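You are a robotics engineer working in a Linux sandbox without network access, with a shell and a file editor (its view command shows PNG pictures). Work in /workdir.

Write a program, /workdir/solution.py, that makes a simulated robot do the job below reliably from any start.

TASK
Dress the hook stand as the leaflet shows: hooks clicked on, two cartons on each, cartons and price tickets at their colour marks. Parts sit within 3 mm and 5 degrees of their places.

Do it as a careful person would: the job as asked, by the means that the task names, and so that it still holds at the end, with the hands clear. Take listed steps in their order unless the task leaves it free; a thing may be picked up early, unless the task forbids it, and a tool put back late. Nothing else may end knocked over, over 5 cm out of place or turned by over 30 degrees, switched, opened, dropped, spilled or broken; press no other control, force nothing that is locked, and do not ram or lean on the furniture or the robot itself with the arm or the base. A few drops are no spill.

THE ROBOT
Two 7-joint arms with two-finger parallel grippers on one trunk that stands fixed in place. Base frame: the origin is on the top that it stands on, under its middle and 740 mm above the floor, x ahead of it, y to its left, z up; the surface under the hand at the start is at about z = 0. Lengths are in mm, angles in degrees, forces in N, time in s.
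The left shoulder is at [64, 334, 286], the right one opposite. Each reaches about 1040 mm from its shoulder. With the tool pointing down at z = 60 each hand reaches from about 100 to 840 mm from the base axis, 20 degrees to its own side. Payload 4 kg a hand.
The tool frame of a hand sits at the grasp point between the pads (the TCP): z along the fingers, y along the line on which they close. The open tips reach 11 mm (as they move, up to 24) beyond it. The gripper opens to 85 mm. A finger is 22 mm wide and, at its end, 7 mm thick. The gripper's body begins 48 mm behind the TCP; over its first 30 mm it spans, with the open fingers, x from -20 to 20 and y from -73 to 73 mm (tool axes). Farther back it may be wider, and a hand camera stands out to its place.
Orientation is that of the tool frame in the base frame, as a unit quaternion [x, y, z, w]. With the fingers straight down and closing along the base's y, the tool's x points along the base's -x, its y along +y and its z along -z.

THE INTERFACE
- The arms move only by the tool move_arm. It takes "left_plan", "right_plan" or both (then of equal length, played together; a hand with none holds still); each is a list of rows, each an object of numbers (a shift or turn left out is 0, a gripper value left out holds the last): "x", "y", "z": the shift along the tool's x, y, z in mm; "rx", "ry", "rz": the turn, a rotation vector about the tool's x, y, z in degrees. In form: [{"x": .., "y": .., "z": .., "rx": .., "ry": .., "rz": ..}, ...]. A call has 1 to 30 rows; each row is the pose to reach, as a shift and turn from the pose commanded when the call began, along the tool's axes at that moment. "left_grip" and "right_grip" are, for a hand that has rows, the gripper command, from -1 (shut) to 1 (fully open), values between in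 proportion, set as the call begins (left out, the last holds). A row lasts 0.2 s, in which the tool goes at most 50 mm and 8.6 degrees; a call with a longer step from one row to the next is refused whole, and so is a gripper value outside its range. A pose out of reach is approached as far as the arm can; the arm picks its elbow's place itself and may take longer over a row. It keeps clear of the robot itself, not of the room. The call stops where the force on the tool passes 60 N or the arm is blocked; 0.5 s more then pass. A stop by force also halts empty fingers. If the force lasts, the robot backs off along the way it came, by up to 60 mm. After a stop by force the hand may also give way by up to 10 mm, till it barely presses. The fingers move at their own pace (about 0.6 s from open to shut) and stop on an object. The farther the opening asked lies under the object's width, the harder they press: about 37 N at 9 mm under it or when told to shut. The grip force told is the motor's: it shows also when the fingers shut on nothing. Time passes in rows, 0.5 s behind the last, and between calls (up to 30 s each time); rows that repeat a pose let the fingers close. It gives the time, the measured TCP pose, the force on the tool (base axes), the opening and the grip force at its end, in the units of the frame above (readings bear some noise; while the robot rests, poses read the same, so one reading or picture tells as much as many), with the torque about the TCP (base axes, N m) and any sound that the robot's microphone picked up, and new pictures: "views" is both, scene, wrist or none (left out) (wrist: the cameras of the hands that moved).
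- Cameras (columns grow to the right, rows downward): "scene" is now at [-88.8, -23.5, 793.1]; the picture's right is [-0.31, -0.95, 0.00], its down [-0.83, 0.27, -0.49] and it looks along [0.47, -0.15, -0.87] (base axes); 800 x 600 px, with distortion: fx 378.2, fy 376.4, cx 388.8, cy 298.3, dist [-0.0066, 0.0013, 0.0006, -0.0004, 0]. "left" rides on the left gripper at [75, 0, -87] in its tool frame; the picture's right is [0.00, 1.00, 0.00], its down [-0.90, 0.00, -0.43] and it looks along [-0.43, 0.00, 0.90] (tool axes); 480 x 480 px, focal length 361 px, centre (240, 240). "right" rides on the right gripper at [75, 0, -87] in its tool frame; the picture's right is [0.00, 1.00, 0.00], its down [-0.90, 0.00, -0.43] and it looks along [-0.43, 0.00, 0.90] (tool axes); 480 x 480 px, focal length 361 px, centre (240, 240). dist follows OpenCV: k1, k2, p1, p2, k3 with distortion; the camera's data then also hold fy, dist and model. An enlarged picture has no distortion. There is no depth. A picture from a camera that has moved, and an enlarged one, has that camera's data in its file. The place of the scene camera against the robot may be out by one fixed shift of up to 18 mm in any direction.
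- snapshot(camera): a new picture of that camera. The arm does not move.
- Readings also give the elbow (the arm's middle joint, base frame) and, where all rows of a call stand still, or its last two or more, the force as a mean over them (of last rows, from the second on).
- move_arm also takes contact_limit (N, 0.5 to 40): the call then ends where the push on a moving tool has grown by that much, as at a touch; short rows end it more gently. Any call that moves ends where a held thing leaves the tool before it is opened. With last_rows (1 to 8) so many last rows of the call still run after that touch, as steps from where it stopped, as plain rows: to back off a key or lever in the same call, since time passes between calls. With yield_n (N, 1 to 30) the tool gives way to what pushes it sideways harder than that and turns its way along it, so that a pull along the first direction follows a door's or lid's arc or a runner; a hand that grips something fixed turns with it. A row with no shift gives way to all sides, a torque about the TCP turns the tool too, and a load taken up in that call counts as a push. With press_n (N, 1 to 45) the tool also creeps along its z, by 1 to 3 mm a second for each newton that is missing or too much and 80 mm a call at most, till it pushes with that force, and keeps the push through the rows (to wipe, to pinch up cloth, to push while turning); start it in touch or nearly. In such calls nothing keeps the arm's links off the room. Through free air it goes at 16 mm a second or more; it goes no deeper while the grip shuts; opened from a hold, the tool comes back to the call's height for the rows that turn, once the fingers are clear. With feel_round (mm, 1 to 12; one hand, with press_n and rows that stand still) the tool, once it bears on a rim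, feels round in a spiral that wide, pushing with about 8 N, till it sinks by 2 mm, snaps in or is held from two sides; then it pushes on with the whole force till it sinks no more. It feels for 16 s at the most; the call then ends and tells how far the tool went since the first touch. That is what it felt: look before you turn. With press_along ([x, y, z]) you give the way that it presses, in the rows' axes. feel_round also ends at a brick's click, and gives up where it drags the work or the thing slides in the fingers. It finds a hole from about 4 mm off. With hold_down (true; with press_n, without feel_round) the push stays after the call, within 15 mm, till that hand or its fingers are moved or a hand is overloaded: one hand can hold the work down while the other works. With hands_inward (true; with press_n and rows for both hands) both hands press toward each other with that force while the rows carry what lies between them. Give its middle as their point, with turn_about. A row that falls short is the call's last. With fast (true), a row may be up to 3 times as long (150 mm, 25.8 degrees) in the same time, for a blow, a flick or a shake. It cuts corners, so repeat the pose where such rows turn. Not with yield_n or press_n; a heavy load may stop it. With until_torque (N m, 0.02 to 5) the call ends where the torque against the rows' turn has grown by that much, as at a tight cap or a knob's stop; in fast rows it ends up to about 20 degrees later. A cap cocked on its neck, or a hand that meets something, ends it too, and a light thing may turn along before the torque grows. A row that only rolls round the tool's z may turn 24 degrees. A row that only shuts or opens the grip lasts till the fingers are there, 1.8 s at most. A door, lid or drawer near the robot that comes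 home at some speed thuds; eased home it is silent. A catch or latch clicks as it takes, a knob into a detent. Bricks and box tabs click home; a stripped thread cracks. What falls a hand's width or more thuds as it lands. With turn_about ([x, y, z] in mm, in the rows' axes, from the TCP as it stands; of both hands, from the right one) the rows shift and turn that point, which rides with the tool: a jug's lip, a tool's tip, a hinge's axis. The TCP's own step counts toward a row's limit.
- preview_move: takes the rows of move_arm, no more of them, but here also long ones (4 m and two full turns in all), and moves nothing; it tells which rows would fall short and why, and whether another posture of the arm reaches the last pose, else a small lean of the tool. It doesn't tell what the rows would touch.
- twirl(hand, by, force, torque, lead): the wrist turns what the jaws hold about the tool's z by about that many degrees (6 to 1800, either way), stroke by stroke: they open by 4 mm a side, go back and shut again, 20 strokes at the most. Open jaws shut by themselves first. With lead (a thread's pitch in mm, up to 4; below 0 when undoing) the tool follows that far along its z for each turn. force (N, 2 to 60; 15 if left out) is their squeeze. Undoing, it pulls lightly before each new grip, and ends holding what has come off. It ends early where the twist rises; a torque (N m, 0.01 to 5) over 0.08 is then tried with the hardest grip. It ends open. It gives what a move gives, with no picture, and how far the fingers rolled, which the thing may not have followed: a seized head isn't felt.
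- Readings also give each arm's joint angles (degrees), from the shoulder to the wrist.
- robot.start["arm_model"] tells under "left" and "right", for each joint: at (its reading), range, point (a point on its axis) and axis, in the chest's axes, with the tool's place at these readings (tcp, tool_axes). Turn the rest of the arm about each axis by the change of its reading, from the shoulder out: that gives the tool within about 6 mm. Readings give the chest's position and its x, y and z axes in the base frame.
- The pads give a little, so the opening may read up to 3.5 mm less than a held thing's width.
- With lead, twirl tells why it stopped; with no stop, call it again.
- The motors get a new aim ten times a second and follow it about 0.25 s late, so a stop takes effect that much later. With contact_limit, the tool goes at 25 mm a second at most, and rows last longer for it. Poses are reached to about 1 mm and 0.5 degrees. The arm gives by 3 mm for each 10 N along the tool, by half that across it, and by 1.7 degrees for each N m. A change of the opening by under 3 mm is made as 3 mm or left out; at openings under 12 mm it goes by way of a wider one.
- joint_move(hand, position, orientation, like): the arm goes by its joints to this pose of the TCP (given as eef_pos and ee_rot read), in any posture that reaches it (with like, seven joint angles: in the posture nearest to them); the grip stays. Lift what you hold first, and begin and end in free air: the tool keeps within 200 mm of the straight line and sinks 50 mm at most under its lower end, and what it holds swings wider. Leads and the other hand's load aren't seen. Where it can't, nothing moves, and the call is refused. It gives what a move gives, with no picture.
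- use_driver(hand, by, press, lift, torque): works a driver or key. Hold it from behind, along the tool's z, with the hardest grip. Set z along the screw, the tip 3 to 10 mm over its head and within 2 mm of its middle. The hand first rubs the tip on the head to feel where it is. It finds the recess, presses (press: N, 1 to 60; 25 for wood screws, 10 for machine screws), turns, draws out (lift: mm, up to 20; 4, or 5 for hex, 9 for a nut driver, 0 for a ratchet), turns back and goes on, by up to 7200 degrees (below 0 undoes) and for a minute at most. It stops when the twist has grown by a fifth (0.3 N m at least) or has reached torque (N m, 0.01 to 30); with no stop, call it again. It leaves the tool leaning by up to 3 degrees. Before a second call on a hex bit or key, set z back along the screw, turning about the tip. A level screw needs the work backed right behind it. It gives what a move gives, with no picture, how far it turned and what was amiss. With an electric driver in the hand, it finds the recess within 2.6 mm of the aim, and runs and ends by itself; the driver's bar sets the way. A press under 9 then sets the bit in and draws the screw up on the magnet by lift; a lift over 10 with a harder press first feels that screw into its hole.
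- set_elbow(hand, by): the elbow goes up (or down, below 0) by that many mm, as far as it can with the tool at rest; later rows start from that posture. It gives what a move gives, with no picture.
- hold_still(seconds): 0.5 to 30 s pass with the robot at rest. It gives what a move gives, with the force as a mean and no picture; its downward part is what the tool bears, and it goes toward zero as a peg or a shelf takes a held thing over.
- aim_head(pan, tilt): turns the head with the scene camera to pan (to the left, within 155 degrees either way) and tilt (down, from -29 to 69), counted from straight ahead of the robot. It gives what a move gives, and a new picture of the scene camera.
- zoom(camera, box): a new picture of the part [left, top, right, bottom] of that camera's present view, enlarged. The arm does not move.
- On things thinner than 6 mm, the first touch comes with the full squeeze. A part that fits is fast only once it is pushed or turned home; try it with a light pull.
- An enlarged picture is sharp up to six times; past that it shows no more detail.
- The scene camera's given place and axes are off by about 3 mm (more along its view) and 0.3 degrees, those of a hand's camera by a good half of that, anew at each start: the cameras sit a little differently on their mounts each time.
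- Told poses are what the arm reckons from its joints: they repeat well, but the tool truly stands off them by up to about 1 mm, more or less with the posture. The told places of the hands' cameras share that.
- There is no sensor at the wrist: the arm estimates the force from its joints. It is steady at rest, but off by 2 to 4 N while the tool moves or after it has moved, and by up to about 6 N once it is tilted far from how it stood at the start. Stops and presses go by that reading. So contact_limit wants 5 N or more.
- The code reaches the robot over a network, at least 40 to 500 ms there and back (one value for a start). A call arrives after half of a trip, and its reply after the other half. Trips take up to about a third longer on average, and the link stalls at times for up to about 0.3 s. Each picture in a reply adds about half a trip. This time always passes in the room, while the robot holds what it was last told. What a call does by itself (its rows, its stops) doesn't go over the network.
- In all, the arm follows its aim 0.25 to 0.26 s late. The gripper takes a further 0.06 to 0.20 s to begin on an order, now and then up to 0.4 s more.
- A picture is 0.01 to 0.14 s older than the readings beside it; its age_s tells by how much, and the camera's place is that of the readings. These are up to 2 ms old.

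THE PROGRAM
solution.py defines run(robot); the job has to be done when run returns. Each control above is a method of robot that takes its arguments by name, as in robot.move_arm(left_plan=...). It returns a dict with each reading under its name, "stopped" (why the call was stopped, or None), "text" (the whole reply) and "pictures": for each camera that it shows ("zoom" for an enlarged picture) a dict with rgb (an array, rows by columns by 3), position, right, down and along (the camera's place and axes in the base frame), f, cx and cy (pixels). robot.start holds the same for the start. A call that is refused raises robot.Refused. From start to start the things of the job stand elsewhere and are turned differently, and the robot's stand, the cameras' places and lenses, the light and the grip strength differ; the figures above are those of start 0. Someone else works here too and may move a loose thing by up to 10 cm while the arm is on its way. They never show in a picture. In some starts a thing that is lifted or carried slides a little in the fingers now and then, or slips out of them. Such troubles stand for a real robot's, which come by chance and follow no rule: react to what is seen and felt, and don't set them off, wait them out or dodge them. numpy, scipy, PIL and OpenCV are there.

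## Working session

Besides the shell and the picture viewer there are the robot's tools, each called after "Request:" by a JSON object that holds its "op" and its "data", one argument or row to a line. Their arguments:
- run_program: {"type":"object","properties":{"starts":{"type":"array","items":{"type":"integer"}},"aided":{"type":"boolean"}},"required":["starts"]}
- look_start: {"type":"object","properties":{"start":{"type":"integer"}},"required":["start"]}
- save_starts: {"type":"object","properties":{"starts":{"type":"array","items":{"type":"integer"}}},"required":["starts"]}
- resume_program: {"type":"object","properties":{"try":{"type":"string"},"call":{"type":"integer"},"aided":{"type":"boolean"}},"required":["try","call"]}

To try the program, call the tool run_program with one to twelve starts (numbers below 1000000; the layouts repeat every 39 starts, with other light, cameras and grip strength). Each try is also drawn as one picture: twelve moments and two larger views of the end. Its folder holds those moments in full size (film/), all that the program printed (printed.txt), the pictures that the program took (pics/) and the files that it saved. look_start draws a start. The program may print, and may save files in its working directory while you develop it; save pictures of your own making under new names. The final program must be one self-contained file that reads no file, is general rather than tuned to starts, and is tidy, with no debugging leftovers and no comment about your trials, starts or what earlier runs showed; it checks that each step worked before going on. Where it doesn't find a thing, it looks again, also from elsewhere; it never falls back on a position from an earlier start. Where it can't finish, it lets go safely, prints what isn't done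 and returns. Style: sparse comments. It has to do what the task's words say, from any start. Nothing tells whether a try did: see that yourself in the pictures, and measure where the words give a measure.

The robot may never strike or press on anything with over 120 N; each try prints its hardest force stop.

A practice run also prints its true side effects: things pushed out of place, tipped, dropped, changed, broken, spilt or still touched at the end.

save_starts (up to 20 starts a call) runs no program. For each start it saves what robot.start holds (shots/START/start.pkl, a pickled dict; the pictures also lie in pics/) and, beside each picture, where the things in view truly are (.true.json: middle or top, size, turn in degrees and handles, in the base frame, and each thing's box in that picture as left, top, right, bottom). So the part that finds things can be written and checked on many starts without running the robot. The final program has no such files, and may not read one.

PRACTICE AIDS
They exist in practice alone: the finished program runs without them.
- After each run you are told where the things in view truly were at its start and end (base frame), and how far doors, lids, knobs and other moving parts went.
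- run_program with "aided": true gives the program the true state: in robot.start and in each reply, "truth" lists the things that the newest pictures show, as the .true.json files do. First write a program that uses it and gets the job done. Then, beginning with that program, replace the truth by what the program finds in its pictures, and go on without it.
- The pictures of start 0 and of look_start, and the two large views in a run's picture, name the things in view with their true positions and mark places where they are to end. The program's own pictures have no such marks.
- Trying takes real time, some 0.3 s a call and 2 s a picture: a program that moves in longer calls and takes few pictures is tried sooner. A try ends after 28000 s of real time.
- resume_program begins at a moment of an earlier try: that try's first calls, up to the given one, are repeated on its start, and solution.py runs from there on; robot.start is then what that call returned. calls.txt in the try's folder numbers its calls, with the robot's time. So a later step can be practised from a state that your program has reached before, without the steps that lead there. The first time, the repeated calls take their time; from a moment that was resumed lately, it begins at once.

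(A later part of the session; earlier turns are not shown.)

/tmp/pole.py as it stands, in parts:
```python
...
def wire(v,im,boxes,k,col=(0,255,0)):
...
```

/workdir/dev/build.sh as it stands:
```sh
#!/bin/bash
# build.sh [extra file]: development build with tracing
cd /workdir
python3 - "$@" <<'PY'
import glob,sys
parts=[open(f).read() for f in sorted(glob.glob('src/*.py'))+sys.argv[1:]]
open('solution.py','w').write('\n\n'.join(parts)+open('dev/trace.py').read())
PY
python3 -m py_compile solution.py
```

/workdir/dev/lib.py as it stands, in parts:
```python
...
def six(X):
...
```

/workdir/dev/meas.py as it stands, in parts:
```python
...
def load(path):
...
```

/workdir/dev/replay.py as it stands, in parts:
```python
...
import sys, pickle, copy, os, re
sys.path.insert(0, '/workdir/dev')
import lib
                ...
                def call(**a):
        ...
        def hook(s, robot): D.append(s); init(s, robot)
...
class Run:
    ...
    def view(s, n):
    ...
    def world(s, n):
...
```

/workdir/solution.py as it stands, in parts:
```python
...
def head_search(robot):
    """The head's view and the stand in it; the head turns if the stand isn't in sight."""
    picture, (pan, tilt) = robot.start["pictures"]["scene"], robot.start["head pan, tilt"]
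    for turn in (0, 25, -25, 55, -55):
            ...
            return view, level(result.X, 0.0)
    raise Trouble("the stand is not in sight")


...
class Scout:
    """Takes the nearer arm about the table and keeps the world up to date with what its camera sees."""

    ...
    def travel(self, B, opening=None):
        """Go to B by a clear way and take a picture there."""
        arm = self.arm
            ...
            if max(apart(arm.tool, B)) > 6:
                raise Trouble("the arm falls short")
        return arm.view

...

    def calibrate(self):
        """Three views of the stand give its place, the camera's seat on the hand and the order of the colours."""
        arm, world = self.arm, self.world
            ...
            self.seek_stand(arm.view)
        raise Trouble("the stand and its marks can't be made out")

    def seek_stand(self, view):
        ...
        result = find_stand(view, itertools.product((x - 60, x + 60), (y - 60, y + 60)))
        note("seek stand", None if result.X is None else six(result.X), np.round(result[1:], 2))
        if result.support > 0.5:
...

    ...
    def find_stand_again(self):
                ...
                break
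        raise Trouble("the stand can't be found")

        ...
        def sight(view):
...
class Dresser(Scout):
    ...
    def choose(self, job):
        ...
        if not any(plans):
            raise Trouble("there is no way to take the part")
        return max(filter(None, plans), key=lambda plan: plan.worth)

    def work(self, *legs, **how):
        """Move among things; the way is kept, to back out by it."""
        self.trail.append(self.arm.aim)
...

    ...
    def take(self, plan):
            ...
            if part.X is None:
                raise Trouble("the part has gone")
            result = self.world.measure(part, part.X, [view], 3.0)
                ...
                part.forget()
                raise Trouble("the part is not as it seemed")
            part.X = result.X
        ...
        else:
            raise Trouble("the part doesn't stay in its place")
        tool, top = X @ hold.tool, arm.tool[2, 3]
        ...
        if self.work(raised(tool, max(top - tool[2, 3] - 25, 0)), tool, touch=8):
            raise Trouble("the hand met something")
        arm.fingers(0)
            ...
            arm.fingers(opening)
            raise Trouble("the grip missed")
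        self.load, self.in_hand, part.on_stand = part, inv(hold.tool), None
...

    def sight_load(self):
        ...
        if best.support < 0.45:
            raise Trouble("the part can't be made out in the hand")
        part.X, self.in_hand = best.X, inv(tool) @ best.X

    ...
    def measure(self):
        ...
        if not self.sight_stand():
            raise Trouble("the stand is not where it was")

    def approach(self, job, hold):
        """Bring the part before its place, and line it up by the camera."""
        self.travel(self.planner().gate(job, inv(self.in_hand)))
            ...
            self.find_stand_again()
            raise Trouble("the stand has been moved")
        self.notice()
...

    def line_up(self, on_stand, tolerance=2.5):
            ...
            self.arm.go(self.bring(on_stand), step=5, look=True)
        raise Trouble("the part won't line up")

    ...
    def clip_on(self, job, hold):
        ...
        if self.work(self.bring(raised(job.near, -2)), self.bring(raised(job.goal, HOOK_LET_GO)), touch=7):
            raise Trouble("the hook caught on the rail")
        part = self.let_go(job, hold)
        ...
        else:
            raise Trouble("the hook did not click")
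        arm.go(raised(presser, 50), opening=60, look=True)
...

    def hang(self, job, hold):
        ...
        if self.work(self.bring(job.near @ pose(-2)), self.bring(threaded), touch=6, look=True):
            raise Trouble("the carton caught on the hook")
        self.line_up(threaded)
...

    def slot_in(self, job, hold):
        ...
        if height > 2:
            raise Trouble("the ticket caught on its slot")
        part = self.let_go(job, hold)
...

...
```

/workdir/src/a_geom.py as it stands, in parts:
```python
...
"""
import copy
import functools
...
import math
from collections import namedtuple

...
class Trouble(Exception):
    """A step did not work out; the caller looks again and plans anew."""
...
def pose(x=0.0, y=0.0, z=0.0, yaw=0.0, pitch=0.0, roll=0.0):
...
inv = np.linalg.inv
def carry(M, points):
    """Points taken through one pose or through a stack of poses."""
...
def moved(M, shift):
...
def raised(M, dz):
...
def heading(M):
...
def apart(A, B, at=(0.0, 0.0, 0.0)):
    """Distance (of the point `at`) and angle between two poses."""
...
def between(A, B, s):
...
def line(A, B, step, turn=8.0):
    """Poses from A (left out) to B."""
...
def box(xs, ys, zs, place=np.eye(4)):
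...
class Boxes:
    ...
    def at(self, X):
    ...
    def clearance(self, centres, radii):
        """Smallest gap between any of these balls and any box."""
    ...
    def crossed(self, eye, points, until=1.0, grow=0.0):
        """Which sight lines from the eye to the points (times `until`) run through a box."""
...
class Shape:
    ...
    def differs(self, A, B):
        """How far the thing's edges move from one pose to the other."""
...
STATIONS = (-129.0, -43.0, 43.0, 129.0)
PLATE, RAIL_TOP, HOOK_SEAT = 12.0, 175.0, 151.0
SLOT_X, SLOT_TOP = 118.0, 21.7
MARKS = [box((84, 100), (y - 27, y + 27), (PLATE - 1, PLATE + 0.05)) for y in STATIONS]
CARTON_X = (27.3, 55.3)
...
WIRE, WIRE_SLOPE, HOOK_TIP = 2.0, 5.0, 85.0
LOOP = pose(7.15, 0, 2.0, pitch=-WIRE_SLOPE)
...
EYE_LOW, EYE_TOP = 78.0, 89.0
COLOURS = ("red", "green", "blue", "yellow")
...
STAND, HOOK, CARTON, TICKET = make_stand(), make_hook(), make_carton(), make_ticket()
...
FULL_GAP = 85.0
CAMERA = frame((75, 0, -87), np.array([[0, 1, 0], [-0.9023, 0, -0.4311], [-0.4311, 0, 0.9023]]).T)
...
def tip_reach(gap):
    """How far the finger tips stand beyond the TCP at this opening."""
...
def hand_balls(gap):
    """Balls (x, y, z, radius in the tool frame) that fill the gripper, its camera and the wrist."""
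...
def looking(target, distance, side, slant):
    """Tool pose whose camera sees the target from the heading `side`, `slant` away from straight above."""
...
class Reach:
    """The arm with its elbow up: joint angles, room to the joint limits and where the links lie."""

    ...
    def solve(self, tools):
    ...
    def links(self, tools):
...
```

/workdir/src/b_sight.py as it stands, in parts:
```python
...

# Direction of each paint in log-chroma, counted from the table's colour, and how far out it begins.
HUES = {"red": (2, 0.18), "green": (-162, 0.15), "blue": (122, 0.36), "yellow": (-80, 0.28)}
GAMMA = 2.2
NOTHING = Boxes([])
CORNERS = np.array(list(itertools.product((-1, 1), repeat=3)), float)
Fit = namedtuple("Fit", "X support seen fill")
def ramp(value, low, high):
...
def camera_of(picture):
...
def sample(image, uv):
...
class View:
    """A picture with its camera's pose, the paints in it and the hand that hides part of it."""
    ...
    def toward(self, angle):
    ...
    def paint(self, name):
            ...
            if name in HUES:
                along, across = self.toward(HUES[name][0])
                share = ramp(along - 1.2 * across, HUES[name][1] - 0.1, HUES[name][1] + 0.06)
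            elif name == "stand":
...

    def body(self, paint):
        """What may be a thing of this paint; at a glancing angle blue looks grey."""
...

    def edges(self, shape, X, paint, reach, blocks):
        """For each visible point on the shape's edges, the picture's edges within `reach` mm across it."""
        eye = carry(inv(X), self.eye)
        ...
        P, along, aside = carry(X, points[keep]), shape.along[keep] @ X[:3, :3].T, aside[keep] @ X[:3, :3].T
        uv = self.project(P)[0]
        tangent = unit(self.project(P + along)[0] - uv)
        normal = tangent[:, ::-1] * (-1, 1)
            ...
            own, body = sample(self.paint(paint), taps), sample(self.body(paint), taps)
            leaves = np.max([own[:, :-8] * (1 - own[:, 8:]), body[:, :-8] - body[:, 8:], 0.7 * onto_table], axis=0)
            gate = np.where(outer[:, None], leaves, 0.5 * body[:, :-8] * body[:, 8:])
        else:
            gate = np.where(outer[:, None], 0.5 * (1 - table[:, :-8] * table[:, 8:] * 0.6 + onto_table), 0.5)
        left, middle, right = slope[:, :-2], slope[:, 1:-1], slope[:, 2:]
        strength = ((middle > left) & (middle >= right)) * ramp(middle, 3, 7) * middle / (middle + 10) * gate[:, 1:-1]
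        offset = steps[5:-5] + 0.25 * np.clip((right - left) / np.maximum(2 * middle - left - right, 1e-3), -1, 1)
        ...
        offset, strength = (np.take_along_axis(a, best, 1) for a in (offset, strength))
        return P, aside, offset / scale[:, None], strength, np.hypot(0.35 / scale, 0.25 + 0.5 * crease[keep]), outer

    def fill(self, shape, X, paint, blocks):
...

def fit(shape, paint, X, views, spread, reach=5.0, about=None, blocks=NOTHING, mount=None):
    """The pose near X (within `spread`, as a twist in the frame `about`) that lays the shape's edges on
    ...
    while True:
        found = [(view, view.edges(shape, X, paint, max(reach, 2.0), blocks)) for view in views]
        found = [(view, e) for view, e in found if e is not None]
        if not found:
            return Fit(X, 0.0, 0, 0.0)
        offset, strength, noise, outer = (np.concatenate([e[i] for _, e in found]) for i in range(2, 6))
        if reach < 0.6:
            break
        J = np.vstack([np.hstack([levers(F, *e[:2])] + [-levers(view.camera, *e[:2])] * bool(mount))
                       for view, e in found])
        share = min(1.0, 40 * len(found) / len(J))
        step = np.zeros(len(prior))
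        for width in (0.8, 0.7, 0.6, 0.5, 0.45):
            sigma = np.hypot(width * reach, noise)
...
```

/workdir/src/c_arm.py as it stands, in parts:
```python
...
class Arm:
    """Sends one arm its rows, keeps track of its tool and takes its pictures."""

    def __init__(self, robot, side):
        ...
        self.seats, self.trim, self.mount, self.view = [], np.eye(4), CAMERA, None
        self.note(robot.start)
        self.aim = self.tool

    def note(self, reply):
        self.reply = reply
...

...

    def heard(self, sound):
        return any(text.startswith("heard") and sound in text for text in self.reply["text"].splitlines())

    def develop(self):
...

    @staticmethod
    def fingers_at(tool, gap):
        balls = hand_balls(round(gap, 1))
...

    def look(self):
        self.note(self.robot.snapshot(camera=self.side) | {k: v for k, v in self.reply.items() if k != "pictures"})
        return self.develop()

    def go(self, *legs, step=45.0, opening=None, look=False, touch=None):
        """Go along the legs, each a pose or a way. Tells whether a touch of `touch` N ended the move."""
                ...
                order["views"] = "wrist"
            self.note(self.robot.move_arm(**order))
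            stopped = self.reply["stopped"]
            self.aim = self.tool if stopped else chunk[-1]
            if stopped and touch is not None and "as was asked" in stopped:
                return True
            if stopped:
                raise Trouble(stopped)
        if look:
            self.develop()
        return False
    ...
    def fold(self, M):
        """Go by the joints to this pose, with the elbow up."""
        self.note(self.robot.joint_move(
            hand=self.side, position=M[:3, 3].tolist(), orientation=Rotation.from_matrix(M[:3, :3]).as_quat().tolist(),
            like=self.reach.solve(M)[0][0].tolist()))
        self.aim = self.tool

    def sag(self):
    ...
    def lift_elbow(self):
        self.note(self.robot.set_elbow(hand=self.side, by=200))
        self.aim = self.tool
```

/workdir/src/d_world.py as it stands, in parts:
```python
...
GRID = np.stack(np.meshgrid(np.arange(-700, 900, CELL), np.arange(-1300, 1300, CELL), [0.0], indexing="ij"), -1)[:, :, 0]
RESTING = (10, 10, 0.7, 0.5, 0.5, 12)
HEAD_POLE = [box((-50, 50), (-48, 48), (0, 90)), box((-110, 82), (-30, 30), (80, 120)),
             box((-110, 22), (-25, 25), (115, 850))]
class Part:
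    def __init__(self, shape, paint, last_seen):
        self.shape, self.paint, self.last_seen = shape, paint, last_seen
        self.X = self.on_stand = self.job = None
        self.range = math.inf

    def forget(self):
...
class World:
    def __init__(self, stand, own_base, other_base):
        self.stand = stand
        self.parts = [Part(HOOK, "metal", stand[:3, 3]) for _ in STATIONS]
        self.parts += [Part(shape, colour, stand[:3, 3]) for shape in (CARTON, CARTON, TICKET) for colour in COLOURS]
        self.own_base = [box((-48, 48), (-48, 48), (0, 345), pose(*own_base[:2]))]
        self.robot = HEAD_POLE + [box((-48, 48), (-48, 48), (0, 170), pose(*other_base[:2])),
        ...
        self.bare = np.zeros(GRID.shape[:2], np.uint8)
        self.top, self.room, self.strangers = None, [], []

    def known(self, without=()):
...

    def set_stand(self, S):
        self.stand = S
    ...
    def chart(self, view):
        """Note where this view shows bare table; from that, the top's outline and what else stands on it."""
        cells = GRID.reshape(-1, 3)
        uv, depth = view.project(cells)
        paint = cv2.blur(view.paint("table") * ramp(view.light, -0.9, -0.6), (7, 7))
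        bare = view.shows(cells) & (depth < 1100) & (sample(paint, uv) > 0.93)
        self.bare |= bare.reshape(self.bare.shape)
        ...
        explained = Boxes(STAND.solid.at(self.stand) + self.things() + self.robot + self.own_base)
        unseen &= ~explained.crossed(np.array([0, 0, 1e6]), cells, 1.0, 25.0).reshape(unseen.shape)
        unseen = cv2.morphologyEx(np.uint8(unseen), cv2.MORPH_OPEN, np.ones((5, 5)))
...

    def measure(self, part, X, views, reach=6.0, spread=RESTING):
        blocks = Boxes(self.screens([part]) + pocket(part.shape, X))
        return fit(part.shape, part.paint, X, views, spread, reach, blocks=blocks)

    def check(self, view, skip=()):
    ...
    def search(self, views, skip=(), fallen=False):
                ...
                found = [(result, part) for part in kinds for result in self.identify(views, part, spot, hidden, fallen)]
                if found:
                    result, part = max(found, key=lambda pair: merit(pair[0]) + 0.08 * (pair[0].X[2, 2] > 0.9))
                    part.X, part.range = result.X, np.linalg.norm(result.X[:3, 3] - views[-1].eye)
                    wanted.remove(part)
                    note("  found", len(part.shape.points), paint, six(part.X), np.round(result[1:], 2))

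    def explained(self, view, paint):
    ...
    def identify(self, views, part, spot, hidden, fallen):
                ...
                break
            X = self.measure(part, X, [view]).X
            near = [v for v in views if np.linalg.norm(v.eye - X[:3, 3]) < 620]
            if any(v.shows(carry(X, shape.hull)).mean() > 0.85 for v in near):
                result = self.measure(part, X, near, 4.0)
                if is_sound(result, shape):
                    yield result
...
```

View /tmp/m.png

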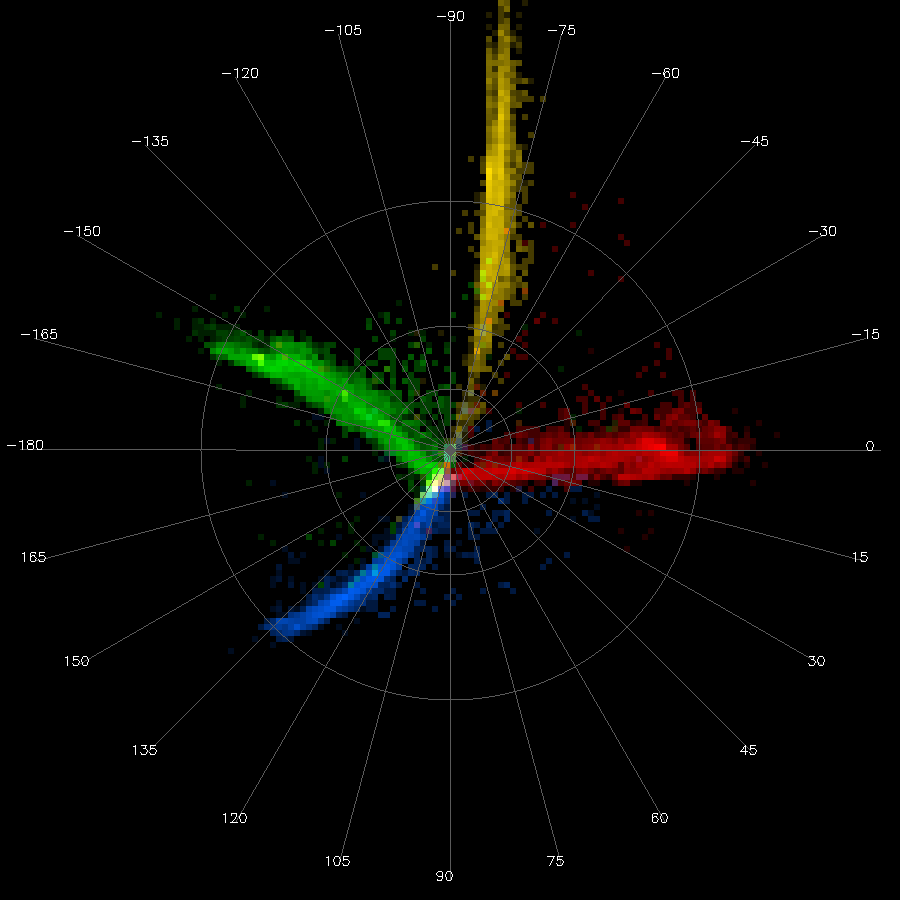

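```bash
cd /workdir && cp -r src /tmp/src_013 && python3 - <<'E'
p='src/b_sight.py'; s=open(p).read()
def rep(a,b):
    global s
    assert s.count(a)==1,(s.count(a),a)
    s=s.replace(a,b)
rep('''# Direction of each paint in log-chroma, counted from the table's colour, and how far out it begins.
HUES = {"red": (2, 0.18), "green": (-162, 0.15), "blue": (122, 0.36), "yellow": (-80, 0.28)}''',
'''# Each paint's wedge in log-chroma, counted from the table's colour: direction, where it begins, narrowness.
HUES = {"red": (2, 0.18, 1.2), "green": (-150, 0.14, 0.75), "blue": (122, 0.36, 1.2), "yellow": (-80, 0.28, 1.2)}''')
rep('''                along, across = self.toward(HUES[name][0])
                share = ramp(along - 1.2 * across, HUES[name][1] - 0.1, HUES[name][1] + 0.06)''',
'''                direction, start, narrowness = HUES[name]
                along, across = self.toward(direction)
                share = ramp(along - narrowness * across, start - 0.1, start + 0.06)''')
rep('''    def edges(self, shape, X, paint, reach, blocks):
        """For each visible point on the shape's edges, the picture's edges within `reach` mm across it."""''',
'''    def edges(self, shape, X, paint, reach, blocks, alike=NOTHING):
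        """For each visible point on the shape's edges, the picture's edges within `reach` mm across it.
        Outer edges are those with neither the shape itself nor a thing of like paint behind them."""''')
rep('''        uv = self.project(P)[0]
        tangent''','''        backed = alike.crossed(self.eye, P + 2 * aside, 9.0)
        uv = self.project(P)[0]
        tangent''')
rep('''            leaves = np.max([own[:, :-8] * (1 - own[:, 8:]), body[:, :-8] - body[:, 8:], 0.7 * onto_table], axis=0)
            gate = np.where(outer[:, None], leaves, 0.5 * body[:, :-8] * body[:, 8:])
''','''            leaves = np.max([own[:, :-8] * (1 - own[:, 8:]), body[:, :-8] - body[:, 8:], 0.7 * onto_table], axis=0)
            lettering = sample(self.paint(paint), taps + (PRINT_STROKE * scale[:, None] * normal)[:, None])[:, 4:-4]
            leaves *= 1 - 0.8 * lettering * ~backed[:, None]
            within = 0.5 * body[:, :-8] * body[:, 8:]
            gate = np.maximum(leaves * outer[:, None], within * (backed | ~outer)[:, None])
''')
rep("np.hypot(0.35 / scale, 0.25 + 0.5 * crease[keep]), outer\n","np.hypot(0.35 / scale, 0.25 + 0.5 * crease[keep]), outer & ~backed\n")
rep("GAMMA = 2.2\n","GAMMA = 2.2\nPRINT_STROKE = 4.0\n")
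rep("blocks=NOTHING, mount=None):","blocks=NOTHING, alike=NOTHING, mount=None):")
rep("max(reach, 2.0), blocks))","max(reach, 2.0), blocks, alike))")
open(p,'w').write(s)
E
cat > /tmp/inhand.py <<'E'
import sys,time; sys.path.insert(0,'/workdir/dev')
from replay import *
def alike(W,p): return Boxes([b for o in W.known([p]) if o.paint==p.paint and p.paint in HUES for b in o.shape.drawn.at(o.X)]+([Boxes(MARKS).at(W.stand)[COLOURS.index(p.paint)]] if p.paint in HUES else []))
for run in sys.argv[1:]:
    r=Run(run); last=None
    for n in r.snap:
        v,W=r.view(n),r.world(n); p=W.load
        if p is None or p.X is None: last=None; continue
        tool=v.d['tool']; ih=v.d['in_hand']; gap=v.d['gap']; Q=np.eye(4)
        if p.shape is CARTON and gap>47: Q[1,1]=gap/54
        pads=tool@pose(z=tip_reach(gap)-6)
        if last is None: last=ih; print()
        out=[]
        for dx,dz,dp in ((0,0,0),(2,3,4),(-2,-3,-4),(3,-2,-5)):
            X=pads@pose(dx,0,dz,pitch=dp)@inv(pads)@tool@last
            f=fit(p.shape,p.paint,X@Q,[v],(4,1.5,4,.7,7,.7),4.,about=pads,alike=alike(W,p))
            d=six(inv(last)@inv(tool)@f.X@inv(Q)); out.append(f'{d[0]:5.1f}{d[2]:5.1f}{d[4]:5.1f} {f.support:.2f}')
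        print(n,len(p.shape.points),p.paint[:3],f.seen,' |'.join(out),end='' if 0 else '\n')
E
python3 /tmp/inhand.py 013_start2 | tail -48;  python3 /tmp/inhand.py 013_start0 | tail -12
```

```text
32 284 met 135   0.0  0.0 -0.1 1.00 |  0.0  0.0 -0.1 0.99 |  0.0  0.0  0.0 1.00 |  0.0  0.0  0.1 1.00
33 284 met 135   0.1  0.1 -0.1 0.97 |  0.1  0.1 -0.1 0.97 |  0.1  0.1 -0.0 0.97 |  0.1  0.1  0.1 0.97

46 284 met 138   0.0 -0.0 -0.1 0.99 |  0.0 -0.0 -0.1 0.99 |  0.0  0.0 -0.0 0.99 |  0.0  0.0  0.1 0.99
47 284 met 138   0.1 -0.0 -0.1 0.99 |  0.1 -0.0 -0.2 0.99 |  0.1  0.0 -0.1 0.99 |  0.1  0.0 -0.0 0.99

60 284 met 146  -0.5 -1.0 -0.0 0.79 | -0.5 -1.2 -0.0 0.78 | -0.5 -1.0  0.0 0.79 | -0.5 -0.8  0.1 0.79

72 284 met 139  -0.0 -0.0  0.2 1.00 |  0.0 -0.0 -0.0 1.00 | -0.1  0.0  0.3 1.00 | -0.1  0.1  0.4 1.00
73 284 met 139   0.1  0.2  0.0 1.00 |  0.2  0.1 -0.1 1.00 |  0.1  0.2  0.2 1.00 |  0.1  0.2  0.3 1.00

86 372 red 120   0.0  0.1  0.1 0.98 |  0.0  0.0  0.0 0.98 |  0.1  0.1  0.1 0.98 |  0.1  0.2  0.2 0.98
87 372 red 122   0.1  0.1  0.2 0.93 |  0.1  0.1  0.1 0.93 |  0.1  0.2  0.2 0.94 |  0.1  0.2  0.3 0.93
88 372 red 121   0.0  0.1  0.2 0.88 | -0.1  0.1  0.3 0.90 | -0.0  0.2  0.3 0.89 |  0.0  0.2  0.3 0.88

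97 372 gre 120   0.0 -0.0 -0.0 0.97 |  0.0 -0.0 -0.0 0.97 |  0.0  0.0  0.0 0.97 |  0.0  0.0  0.1 0.97
98 372 gre 120   0.0 -0.0 -0.0 0.98 |  0.0 -0.0 -0.1 0.98 |  0.0 -0.0 -0.0 0.98 |  0.0  0.0  0.0 0.98
99 372 gre 120  -0.1 -0.0  0.1 0.81 | -0.1 -0.0  0.0 0.80 | -0.1  0.0  0.1 0.80 | -0.1  0.0  0.1 0.81

108 372 blu 120   0.0 -0.0 -0.0 0.96 | -0.0 -0.0 -0.0 0.96 |  0.0  0.0  0.0 0.96 |  0.0  0.0  0.1 0.96
109 372 blu 116   0.1 -0.0 -0.1 0.97 |  0.1 -0.0 -0.2 0.97 |  0.1  0.0 -0.1 0.97 |  0.1  0.1 -0.1 0.97
110 372 blu 114  -0.2 -0.1  0.2 0.86 | -0.2 -0.1  0.1 0.85 | -0.2 -0.1  0.2 0.86 | -0.2 -0.0  0.2 0.86

119 372 yel 119   0.1 -0.3 -0.0 0.98 |  0.1 -0.3 -0.1 0.98 |  0.1 -0.2 -0.0 0.98 |  0.1 -0.2  0.0 0.98
121 372 yel 114   0.1 -0.3 -0.1 0.96 |  0.1 -0.3 -0.1 0.96 |  0.2 -0.3 -0.1 0.96 |  0.1 -0.2 -0.1 0.97
122 372 yel 120   0.1 -0.2  0.1 0.84 |  0.1 -0.2  0.1 0.84 |  0.0 -0.2  0.1 0.84 |  0.0 -0.2  0.2 0.83

137 372 red 111  -0.0  0.0  0.0 0.92 | -0.0  0.0  0.0 0.94 |  0.0  0.0 -0.0 0.93 |  0.1  0.0  0.0 0.92
138 372 red 85  -0.0  0.1  0.1 0.85 |  0.1  0.0 -0.1 0.84 |  0.1  0.1 -0.0 0.84 |  0.1  0.1  0.1 0.81
139 372 red 105  -0.1 -0.0  0.1 0.64 | -0.1 -0.1  0.0 0.65 | -0.1 -0.0  0.1 0.63 | -0.1  0.0  0.2 0.62

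149 372 gre 130   0.0  0.0 -0.0 0.88 |  0.0 -0.1 -0.1 0.89 |  0.0  0.0 -0.0 0.88 |  0.0  0.1  0.0 0.88

160 372 gre 110   0.0  0.0  0.0 0.95 |  0.0  0.0 -0.0 0.95 |  0.0  0.0  0.0 0.95 |  0.0  0.0  0.1 0.95
161 372 gre 85   0.0  0.0  0.0 0.85 |  0.0 -0.0  0.0 0.85 |  0.0  0.0  0.1 0.85 |  0.0  0.1  0.1 0.85
162 372 gre 106  -0.1  0.0  0.1 0.73 | -0.1 -0.0  0.1 0.73 | -0.1  0.0  0.2 0.75 | -0.1  0.1  0.2 0.75

171 372 blu 109   0.0 -0.0 -0.0 0.94 |  0.0 -0.1 -0.1 0.94 |  0.0  0.0 -0.0 0.93 |  0.1  0.0  0.0 0.93
172 372 blu 80   0.1  0.0 -0.1 0.93 |  0.1  0.0 -0.1 0.93 |  0.1  0.1 -0.1 0.93 |  0.1  0.1 -0.0 0.93
173 372 blu 97   0.1  0.0 -0.0 0.78 |  0.1  0.0 -0.1 0.79 |  0.1  0.1  0.0 0.79 |  0.1  0.1  0.1 0.79

200 372 yel 110  -0.0 -0.0  0.0 0.88 | -0.1 -0.0 -0.0 0.88 | -0.0  0.0  0.0 0.88 | -0.0  0.0  0.1 0.88
201 372 yel 101   0.1  0.1 -0.2 0.68 |  0.1  0.1 -0.2 0.68 |  0.2  0.1 -0.2 0.68 |  0.2  0.1 -0.1 0.69
202 372 yel 113  -0.0 -0.1  0.1 0.80 | -0.0 -0.1  0.1 0.81 |  0.0 -0.0  0.2 0.80 | -0.0 -0.0  0.2 0.81

213 168 red 61  -2.1 -2.9  1.0 0.90 | -2.2 -2.9  1.0 0.89 | -2.1 -2.8  1.1 0.92 | -2.0 -2.7  1.0 0.92
215 168 red 79  -1.7 -5.3  1.0 0.92 | -1.7 -5.3  0.9 0.92 | -3.8  7.6  9.6 0.71 | -1.6 -5.2  1.0 0.92
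141 372 gre 107  -0.0  0.0 -0.0 0.74 |  0.0 -0.0 -0.1 0.74 | -0.0  0.0  0.0 0.74 | -0.0  0.1  0.1 0.74

150 372 blu 109   0.1  0.0 -0.0 0.79 |  0.1 -0.0 -0.1 0.79 |  0.1  0.0 -0.0 0.79 |  0.1  0.1  0.0 0.79
151 372 blu 83   0.0 -0.2 -0.1 0.90 |  0.0 -0.2 -0.2 0.90 |  0.0 -0.2 -0.1 0.90 |  0.0 -0.2 -0.1 0.90
152 372 blu 101   0.1 -0.0 -0.1 0.83 |  0.1 -0.1 -0.2 0.83 |  0.1 -0.0 -0.1 0.83 |  0.1 -0.0 -0.0 0.83

161 372 yel 109   0.0  0.0  0.0 0.82 |  0.0 -0.0  0.0 0.82 |  0.1  0.0  0.0 0.82 |  0.1  0.1  0.1 0.80
162 372 yel 84   0.1 -0.0 -0.1 0.89 |  0.1 -0.1 -0.1 0.89 |  0.1 -0.0 -0.1 0.89 |  0.1  0.0 -0.0 0.88
163 372 yel 101  -0.0 -0.1  0.0 0.87 | -0.0 -0.1 -0.0 0.87 | -0.0 -0.1  0.1 0.86 | -0.0 -0.1  0.1 0.85

172 168 red 62  -0.5  0.7  4.5 0.89 | -0.5  0.7  3.8 0.89 | -0.6  0.7  5.9 0.89 | -0.5  0.8  6.4 0.89
173 168 red 58  -1.0  0.8  6.3 0.88 | -1.0  0.8  5.5 0.86 | -0.9  0.9  6.9 0.88 | -0.8  0.9  7.7 0.90
```

```bash
cd /workdir && python3 - <<'E'
def edit(p,pairs):
    s=open(p).read()
    for a,b in pairs:
        assert s.count(a)==1,(s.count(a),a)
        s=s.replace(a,b)
    open(p,'w').write(s)
edit('src/a_geom.py',[("from collections import namedtuple","from collections import Counter, namedtuple")])
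edit('src/c_arm.py',[
('''    def heard(self, sound):
        return any(text.startswith("heard") and sound in text for text in self.reply["text"].splitlines())
''','''    def call(self, control, **arguments):
        try:
            self.take_in(getattr(self.robot, control)(**arguments))
        except self.robot.Refused as refusal:
            raise Trouble(str(refusal)) from refusal
        self.heard += "".join(text for text in self.reply["text"].splitlines() if text.startswith("heard"))
        self.aim = self.tool

    def holding(self):
        return self.read("finger_force") > 4 and self.gap > 1.2
'''),
("        self.note(robot.start)\n","        self.heard = \"\"\n        self.take_in(robot.start)\n"),
("    def note(self, reply):","    def take_in(self, reply):"),
('''    def look(self):
        self.note(self.robot.snapshot(camera=self.side) | {k: v for k, v in self.reply.items() if k != "pictures"})
        return self.develop()

''',''),
('''            self.note(self.robot.move_arm(**order))
            stopped = self.reply["stopped"]
            self.aim = self.tool if stopped else chunk[-1]
''','''            self.call("move_arm", **order)
            stopped = self.reply["stopped"]
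'''),
('''                raise Trouble(stopped)
''','''                raise Trouble(stopped)
            self.aim = chunk[-1]
'''),
('''        self.note(self.robot.joint_move(
            hand=self.side, position=M[:3, 3].tolist(), orientation=Rotation.from_matrix(M[:3, :3]).as_quat().tolist(),
            like=self.reach.solve(M)[0][0].tolist()))
        self.aim = self.tool
''','''        self.call("joint_move", hand=self.side, position=M[:3, 3].tolist(),
                  orientation=Rotation.from_matrix(M[:3, :3]).as_quat().tolist(), like=self.reach.solve(M)[0][0].tolist())
'''),
('''        self.note(self.robot.set_elbow(hand=self.side, by=200))
        self.aim = self.tool''','''        self.call("set_elbow", hand=self.side, by=200)

    def wait(self):
        self.call("hold_still", seconds=1.0)'''),
])
edit('src/d_world.py',[
('''RESTING = (10, 10, 0.7, 0.5, 0.5, 12)
''','''CELLS = GRID.reshape(-1, 3)
RESTING, LEANING = (10, 10, 0.7, 0.5, 0.5, 12), (8, 8, 5, 8, 8, 10)
'''),
('''    def __init__(self, shape, paint, last_seen):
        self.shape, self.paint, self.last_seen = shape, paint, last_seen
        self.X = self.on_stand = self.job = None
        self.range = math.inf
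''','''    """X is its pose if known; `on_stand` the same against the stand that bears it; `job` is set once it sits right."""

    def __init__(self, shape, paint):
        self.shape, self.paint = shape, paint
        self.X = self.on_stand = self.job = self.last_seen = None
        self.range, self.spread = math.inf, RESTING
'''),
('''        self.parts = [Part(HOOK, "metal", stand[:3, 3]) for _ in STATIONS]
        self.parts += [Part(shape, colour, stand[:3, 3]) for shape in (CARTON, CARTON, TICKET) for colour in COLOURS]
''','''        self.parts = [Part(HOOK, "metal") for _ in STATIONS]
        self.parts += [Part(shape, colour) for shape in (CARTON, CARTON, TICKET) for colour in COLOURS]
'''),
('''        self.top, self.room, self.strangers = None, [], []
''','''        self.unsearched = np.ones(len(CELLS))
        self.top, self.room, self.strangers, self.hints, self.colours = None, [], [], [], ()
'''),
('''    def set_stand(self, S):''','''    def alike(self, part):
        """What else has this part's paint."""
        boxes = [b for other in self.known([part]) if other.paint == part.paint for b in other.shape.drawn.at(other.X)]
        return Boxes(boxes + [mark for mark, colour in zip(Boxes(MARKS).at(self.stand), self.colours) if colour == part.paint])

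    def set_stand(self, S):'''),
('''        cells = GRID.reshape(-1, 3)
        uv, depth = view.project(cells)
''','''        self.unsearched[self.in_sight(view)] *= 0.1
        uv, depth = view.project(CELLS)
'''),
("bare = view.shows(cells) &","bare = view.shows(CELLS) &"),
("np.array([0, 0, 1e6]), cells, 1.0","np.array([0, 0, 1e6]), CELLS, 1.0"),
('''    def measure(self, part, X, views, reach=6.0, spread=RESTING):
        blocks = Boxes(self.screens([part]) + pocket(part.shape, X))
        return fit(part.shape, part.paint, X, views, spread, reach, blocks=blocks)
''','''    def in_sight(self, view):
        """The cells on which this view would show a part well."""
        near = np.linalg.norm(CELLS - view.eye, axis=1) < 580
        near[near] = view.shows(CELLS[near] + (0, 0, 20), Boxes(self.screens()), 40)
        return near

    def likely(self, parts):
        """How much each cell is worth searching for these parts."""
        worth, spots = np.full(len(CELLS), 0.01), []
        for part in parts:
            if part.last_seen is not None:
                spots.append((part.last_seen, 10, 90))
                continue
            worth += self.unsearched / len(parts)
            spots += [(spot, 1, 40) for paint, spot in self.hints if paint == part.paint]
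            spots += [(other.middle, 5, 50) for other in self.known()
                      if part.shape is TICKET and pocket(other.shape, other.X)]
        for spot, weight, spread in spots:
            worth += weight * np.exp(-np.linalg.norm((CELLS - spot)[:, :2], axis=1) / spread)
        taken = Boxes(self.robot + self.own_base + self.strangers).crossed(np.array([0, 0, 1e6]), CELLS)
        return worth * (self.depth_on_top(CELLS) > 0) * np.where(taken, 0.3, 1.0)

    def measure(self, part, X, views, reach=6.0, spread=None):
        blocks = Boxes(self.screens([part]) + pocket(part.shape, X))
        return fit(part.shape, part.paint, X, views, spread or part.spread, reach, blocks=blocks, alike=self.alike(part))
'''),
('''                if found:
                    result, part = max(found, key=lambda pair: merit(pair[0]) + 0.08 * (pair[0].X[2, 2] > 0.9))
                    part.X, part.range = result.X, np.linalg.norm(result.X[:3, 3] - views[-1].eye)
                    wanted.remove(part)
                    note("  found", len(part.shape.points), paint, six(part.X), np.round(result[1:], 2))
''','''                if not found:
                    self.hints += [(paint, views[-1].ground(spot, 25.0))] * (paint in HUES)
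                    continue
                result, part = max(found, key=lambda pair: merit(pair[0]) + 0.08 * (pair[0].X[2, 2] > 0.9))
                part.X, part.range = result.X, np.linalg.norm(result.X[:3, 3] - views[-1].eye)
                part.spread = LEANING if fallen and result.X[2, 2] < 0.99 else RESTING
                wanted.remove(part)
                self.hints = [hint for hint in self.hints if hint[0] != paint or np.linalg.norm(hint[1] - part.middle) > 80]
                note("  found", len(part.shape.points), paint, six(part.X), np.round(result[1:], 2))
'''),
('''            X = self.measure(part, X, [view]).X
''','''            X = self.measure(part, X, [view], 6.0, RESTING).X
'''),
('''                result = self.measure(part, X, near, 4.0)
''','''                result = self.measure(part, X, near, 4.0, RESTING)
                if fallen:
                    result = max(result, self.measure(part, X, near, 8.0, LEANING), key=merit)
'''),
])
E
cat > src/e_plan.py <<'E'
# ---------------------------------------------------------------- planning

Hold = namedtuple("Hold", "tool width cost")
Job = namedtuple("Job", "name step shape paint goal near")
Descent = namedtuple("Descent", "ease opening way")
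Plan = namedtuple("Plan", "worth part X hold descent spot")
LAYER = 100.0
TABLE = box((-3000, 3000), (-3000, 3000), (-100, 0))
RELEASE = {HOOK: 12.0, CARTON: 9.0, TICKET: 9.0}
HOOK_LET_GO = 12.0


def holds(shape, width, centre, depth, leans, best=None, turn=0.0, cost=0.0):
    """Tool poses in a part's frame with the tips `depth` beyond the centre and the camera on either side."""
    balls, found = hand_balls(width + 6), []
    for lean, back in itertools.product(leans, (0, 1)):
        tool = pose(*centre, yaw=turn, pitch=lean, roll=180) @ pose(z=depth - tip_reach(width), yaw=180 * back)
        if shape.solid.clearance(carry(tool, balls[:, :3]), balls[:, 3]) > 1:
            found.append(Hold(tool, width, cost if best is None else cost + abs(lean - best) / 5 + 4 * back))
    return found


def flat_holds(leans, best=None):
    """For a ticket that lies on its face: the fingers' lower corners reach down to what it lies on."""
    found = []
    for lean in leans:
        sine, cosine = math.sin(math.radians(lean)), math.cos(math.radians(lean))
        z = 19 + min(17 * cosine / 0.6, 14) - 11 * sine * min(cosine / 0.6, 1)
        found += holds(TICKET, 50, (11 * abs(cosine) - 1.7, 0, z), 0, [lean], best, cost=6)
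    return found


ROUND = np.arange(-180, 180, 4.0)
FITTING = {HOOK: holds(HOOK, 30, (1.2, 0, 24), 3.7, np.arange(-5, 45, 2.5), 20),
           CARTON: holds(CARTON, 54, (1, 0, 60), 12, np.arange(15, 46, 2.5), 20)
           + holds(CARTON, 54, (3, 0, 54), 6, np.arange(35, 53, 2.5), 45, cost=7),
           TICKET: holds(TICKET, 50, (0, 0, 31), 7.8, np.arange(17.5, 50, 2.5), 30)}
FLAT = flat_holds(np.arange(35, 56, 2.5), 47.5)
ANY = {HOOK: [*holds(HOOK, 30, (0, 0, 20), 4, ROUND), *holds(HOOK, 14.3, (0, 0, 22), 4, ROUND, turn=90)],
       CARTON: [*holds(CARTON, 54, (0, 0, 58), 12, ROUND), *holds(CARTON, 54, (0, 0, 50), 1, ROUND),
                *holds(CARTON, 22, (0, 0, 56), 12, ROUND, turn=90)],
       TICKET: [*holds(TICKET, 50, (0, 0, 31), 7.8, ROUND),
                *(hold for y in (-14, 0, 14) for hold in holds(TICKET, 3, (0, y, 32), 8, ROUND, turn=90))]}
ANY_FLAT = flat_holds(np.arange(40, 126, 5))


def lies_flat(shape, X):
    return shape is TICKET and X[2, 0] > 0.8


def hanging(x, y):
    """A carton that hangs by its eye this far out on a seated hook."""
    top = carry(LOOP, (0, 0, WIRE))[2] + (x - LOOP[0, 3]) * math.tan(math.radians(WIRE_SLOPE))
    return pose(x, y, HOOK_SEAT + top - EYE_TOP)


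def jobs_for(colours):
    """The leaflet's steps: each part's goal on the stand, and the pose from which it is fitted."""
    stations = list(zip(STATIONS, colours))
    jobs = [Job(f"hook at the {colour} mark", 0, HOOK, "metal", pose(0, y, HOOK_SEAT), pose(0, y, HOOK_SEAT + 35))
            for y, colour in stations]
    for step, x, row in zip((1, 2), CARTON_X, ("back", "front")):
        jobs += [Job(f"{row} {colour} carton", step, CARTON, colour, hanging(x, y), raised(hanging(HOOK_TIP + 16, y), 3.5))
                 for y, colour in stations]
    return jobs + [Job(f"{colour} ticket", 3, TICKET, colour, pose(SLOT_X, y, PLATE), pose(SLOT_X, y, SLOT_TOP + 9))
                   for y, colour in stations]


def load_balls(shape, in_hand):
    return np.column_stack([carry(in_hand, shape.hull), np.full(len(shape.hull), 2.0)])


def lowest(tools, balls):
    return (carry(tools, balls[:, :3])[..., 2] - balls[:, 3]).min(-1)


def hover(tool, balls, margin=15.0):
    """The tool straight above this pose, clear of the parts on the table."""
    return raised(tool, max(LAYER + margin - lowest(tool, balls), 50))


def poses_along(way, step=15.0):
    return np.array([way[0], *(M for A, B in zip(way, way[1:]) for M in line(A, B, step))])


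class Planner:
    """Finds poses and ways that keep the arm, the hand and its load clear of everything known."""

    def __init__(self, reach, world, without=()):
        self.reach, self.world, self.without = reach, world, without
        self.obstacles = Boxes([*world.obstacles(without), TABLE])
        self.tall = Boxes(HEAD_POLE + world.room + world.strangers + STAND.solid.at(world.stand))

    def gap(self, tools, balls):
        tools = np.reshape(tools, (-1, 4, 4))
        return min(self.obstacles.clearance(carry(tools, balls[:, :3]), balls[:, 3]),
                   self.tall.clearance(self.reach.links(tools), 50.0))

    def arc(self, A, B, balls, loaded):
        """The lowest clear arc from A to B, above all that may stand on the table; with a load, not beyond the top."""
        ends = np.array([A, B])
        room = min(2.0, self.reach.room(ends) - 1)
        floor = min(LAYER + 5, lowest(ends, balls).min() - 3)
        inside = min(60.0, self.world.depth_on_top(ends[:, :3, 3]).min()) - 10
        tight = [self.gap(end, balls) - 2 for end in ends]
        options = itertools.product((0, 30, 70, 120, 180, 260), (0, 60, -60, 130, -130, 220, -220))
        best = None
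        for rise, bulge in sorted(options, key=lambda o: o[0] + 0.4 * abs(o[1])):
            way = self.reach.arc(A, B, ends[:, 2, 3].max() + rise, 3.0, bulge)
            if self.reach.room(way) < room or lowest(way, balls).min() < floor:
                continue
            away = np.linalg.norm(way[:, None, :3, 3] - ends[:, :3, 3], axis=2)
            margins = np.minimum(20.0, (tight + 0.1 * away).min(1))
            if all(self.gap(M, balls) > margin for M, margin in zip(way, margins)):
                if not loaded or self.world.depth_on_top(way[:, :3, 3]).min() > inside:
                    return way
                best = way if best is None else best
        return best

    def route(self, A, B, balls, loaded, came_from):
        """One arc from A to B; or else arcs by way of a pose high before the shoulder, or of where the hand came from."""
        x, y, _ = self.reach.shoulder
        home = pose(x + 360, y, 400, roll=180)
        arc = functools.cache(lambda i, j: self.arc(stops[i], stops[j], balls, loaded))
        stops = A, B, home, came_from, raised(A, 90), raised(B, 90)
        for by in ((), (2,), (3,), (4, 5), (3, 2), (4, 2, 5)):
            pairs = list(zip((0, *by), (*by, 1)))
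            if all(self.gap(stops[i], balls) > 10 for i in by) and all(arc(*pair) is not None for pair in pairs):
                return [arc(*pair) for pair in pairs]
        raise Trouble("there is no clear way")

    def descent(self, tool, width, load, extras=(22, 16, 10)):
        """How easily (up to 8; impossible below 1) the hand gets to this pose and takes the load away,
        with the opening and the way out: straight up, or first back along the fingers."""
        best = Descent(-math.inf, 0.0, None)
        snug = min(0.0, self.obstacles.clearance(carry(tool, load[:, :3]), load[:, 3])) - 1.5
        for back, extra in itertools.product((0, 60, 130), extras):
            balls = hand_balls(min(width + extra, FULL_GAP))
            ease = min(self.reach.room(tool) + 1, 8.0)
            ease = min(ease, self.gap(tool, balls)) if ease > 1 else ease
            if ease < -8:
                break
            if ease <= max(best.ease, 0):
                continue
            way = [tool, raised(tool, 14), raised(tool, 14) @ pose(z=-back)] if back else [tool]
            way.append(hover(way[-1], balls))
            poses = poses_along(way)
            ease = min(ease, self.reach.room(poses) + 1, self.gap(poses, balls))
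            ease *= (0.8 + 0.2 * extra / extras[0]) * (0.9 if back else 1)
            if ease > best.ease and self.obstacles.clearance(carry(poses, load[:, :3]), load[:, 3]) > snug:
                best = Descent(ease, width + extra, way)
            if best.ease > 5:
                break
        return best

    def taking(self, shape, X, hold, **how):
        return self.descent(X @ hold.tool, hold.width, load_balls(shape, inv(hold.tool)), **how)

    def gate(self, job, tool):
        """The tool above the job's place, with the part clear of the whole stand."""
        return raised(self.world.stand @ job.near @ tool, RAIL_TOP + 25 - job.near[2, 3])

    def fitting(self, job, hold):
        """How easily the hand brings a part to its place and lets go."""
        S = self.world.stand
        near, goal = S @ job.near @ hold.tool, raised(S @ job.goal @ hold.tool, HOOK_LET_GO * (job.shape is HOOK))
        way = poses_along([self.gate(job, hold.tool), near, goal], 25)
        room = min(self.reach.room(way), 8.0)
        return room if room < 0 else min(room, 3 * self.gap(way, hand_balls(hold.width + RELEASE[job.shape])))

    def direct(self, part, X, job):
        """The best hold by which a part that lies at X goes straight to its place."""
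        shape, best = part.shape, None
        for hold in sorted(FLAT if lies_flat(shape, X) else FITTING[shape], key=lambda h: h.cost):
            if best is not None and best.worth > 24 - hold.cost:
                break
            for Y in (X @ twin for twin in shape.twins):
                descent = self.taking(shape, Y, hold)
                fitting = self.fitting(job, hold) if descent.ease > 2.2 else 0
                worth = 2 * descent.ease + fitting - hold.cost
                if fitting > 2 and (best is None or worth > best.worth):
                    best = Plan(worth, part, Y, hold, descent, None)
        return best

    def free_spots(self, near):
        """Bare places with room round them, the handiest first."""
        world, cells = self.world, GRID[::2, ::2].reshape(-1, 3)
        bare = cv2.erode(world.bare, np.ones((3, 3)))[::2, ::2].ravel() > 0
        out = np.linalg.norm((cells - self.reach.shoulder)[:, :2], axis=1)
        cells = cells[bare & (world.depth_on_top(cells) > 70) & (out > 250) & (out < 620)]
        things = world.obstacles(self.without)
        cost = [np.linalg.norm(cell - near) / 15 + abs(np.linalg.norm((cell - self.reach.shoulder)[:2]) - 420) / 8
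                - things.clearance(cell[None] + (0, 0, 30), 50.0) for cell in cells]
        return cells[np.argsort(cost)[:25]]

    def parking(self, part, hold, rest, spots, job):
        """Where the part, so held, can be set down on this side; if upright, so that it goes on from there to the job."""
        if (rest @ hold.tool)[2, 2] > -0.6:
            return None
        for cell, yaw in itertools.product(spots, (0, 25, -25, 180, 155, -155, 50, -50, 90, -90)):
            Y = pose(*cell, yaw + heading(self.world.stand)) @ rest
            ease = self.taking(part.shape, raised(Y, 8), hold, extras=(14,)).ease
            if ease > 5 and lowest(Y @ hold.tool, hand_balls(hold.width)) > -1.5:
                onward = self.direct(part, Y, job) if job and rest[2, 2] > 0.9 else None
                if not job or rest[2, 2] < 0.9 or onward is not None and onward.worth > 16:
                    return Y
        return None

    def shifting(self, part, job):
        """A hold by which the part can be set down elsewhere, upright if that can be, and so be taken anew."""
        shape, X = part.shape, part.X
        takes = [(self.taking(shape, X, hold), hold) for hold in (ANY_FLAT if lies_flat(shape, X) else ANY[shape])
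                 if (X @ hold.tool)[2, 2] < -0.3]
        takes = sorted((take for take in takes if take[0].ease > 1),
                       key=lambda take: 3 * (X @ take[1].tool)[2, 2] - take[0].ease)
        spots = self.free_spots(part.middle) if takes else ()
        for rest in shape.rests:
            for descent, hold in [take for take in takes if (rest @ take[1].tool)[2, 2] < -0.6][:10]:
                spot = self.parking(part, hold, rest, spots, job)
                if spot is not None:
                    return Plan(2 * descent.ease - (14 if rest[2, 2] > 0.9 else 24), part, X, hold, descent, spot)
        return None
E
cat > src/f_work.py <<'E'
# ---------------------------------------------------------------- looking about

def head_search(robot):
    """The head's view and the stand in it; the head turns if the stand isn't in sight."""
    picture, (pan, tilt) = robot.start["pictures"]["scene"], robot.start["head pan, tilt"]
    for turn in (0, 25, -25, 55, -55):
        if turn:
            picture = robot.aim_head(pan=float(pan + turn), tilt=float(tilt))["pictures"]["scene"]
        view = View(picture, camera_of(picture))
        result = find_stand(view, itertools.product(range(160, 520, 110), range(-440, 441, 110)))
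        if result.support > 0.5:
            return view, level(result.X, 0.0)
    raise Trouble("the stand is not in sight")


def level(X, z):
    return pose(*X[:2, 3], z, heading(X))


class Scout:
    """Takes the nearer arm about the table and keeps the world up to date with what its camera sees."""

    def __init__(self, robot):
        head, stand = head_search(robot)
        self.arm, self.other = sorted((Arm(robot, side) for side in ("left", "right")),
                                      key=lambda arm: np.linalg.norm(arm.reach.shoulder - stand[:3, 3]))
        self.world = World(stand, self.arm.reach.shoulder, self.other.reach.shoulder)
        self.world.chart(head)
        self.load = self.in_hand = None
        self.came_from = self.arm.tool

    def planner(self, *without):
        return Planner(self.arm.reach, self.world, (self.load, *without))

    def make_room(self):
        x, y, _ = self.other.reach.shoulder
        self.other.fold(pose(x + 400, y, 1020, pitch=-110, roll=180))
        if np.abs(self.arm.read("joint angles") - self.arm.reach.solve(self.arm.tool)[0]).max() > 90:
            self.arm.fold(raised(self.arm.tool, 60))

    def balls(self, opening=0.0):
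        balls = hand_balls(round(max(self.arm.gap, opening)))
        return np.vstack([balls, load_balls(self.load.shape, self.in_hand)]) if self.load else balls

    def travel(self, B, opening=None):
        """Go to B by a clear way and take a picture there."""
        arm = self.arm
        arcs = self.planner().route(arm.tool, B, self.balls(opening or 0.0), bool(self.load), self.came_from)
        self.came_from = arm.aim = arm.tool
        arm.go(*arcs, opening=opening, look=True)
        note("travel", len(arcs), six(arm.tool), np.round(apart(arm.tool, B), 1), arm.read("joint angles").round(), "sag", round(arm.sag()))
        if arm.sag() > 70:
            arm.lift_elbow()
        if max(apart(arm.tool, B)) > 6:
            arm.go(B, look=True)
            if max(apart(arm.tool, B)) > 6:
                raise Trouble("the arm falls short")
        return arm.view

    def viewpoints(self, target, distance, sides, slants):
        planner, balls = self.planner(), self.balls(0.0 if self.load else FULL_GAP)
        for side, slant in itertools.product(sides, slants):
            B = looking(target, distance, side, slant)
            if self.arm.reach.room(B) > 4 and lowest(B, balls) > LAYER + 15 and planner.gap(B, balls) > 18:
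                yield B

    def view_of(self, target, distance, sides, slants):
        """A picture from the first of these viewpoints that the hand gets to."""
        for B in self.viewpoints(target, distance, sides, slants):
            with contextlib.suppress(Trouble):
                return self.travel(B, None if self.load else FULL_GAP)
        raise Trouble("there is no place to look from")

    def calibrate(self):
        """Three views of the stand give its place, the camera's seat on the hand and the order of the colours."""
        arm, world = self.arm, self.world
        for _ in range(3):
            S = world.stand
            sides = heading(S) + np.array([-65, 0, 65]) * np.sign(-arm.reach.shoulder[1])
            views = [self.view_of(carry(S, (70, 0, 40)), 430, side + np.array([0, 25, -25, 50, -50]), (30, 20, 40, 10))
                     for side in sides]
            told = views[0].camera
            result = fit(STAND, "stand", S, views, (20, 20, 0.1, 0.02, 0.02, 3), 12, mount=(2, 2, 3, 0.2, 0.2, 0.2))
            shown, count = world.marks(views, result.X)
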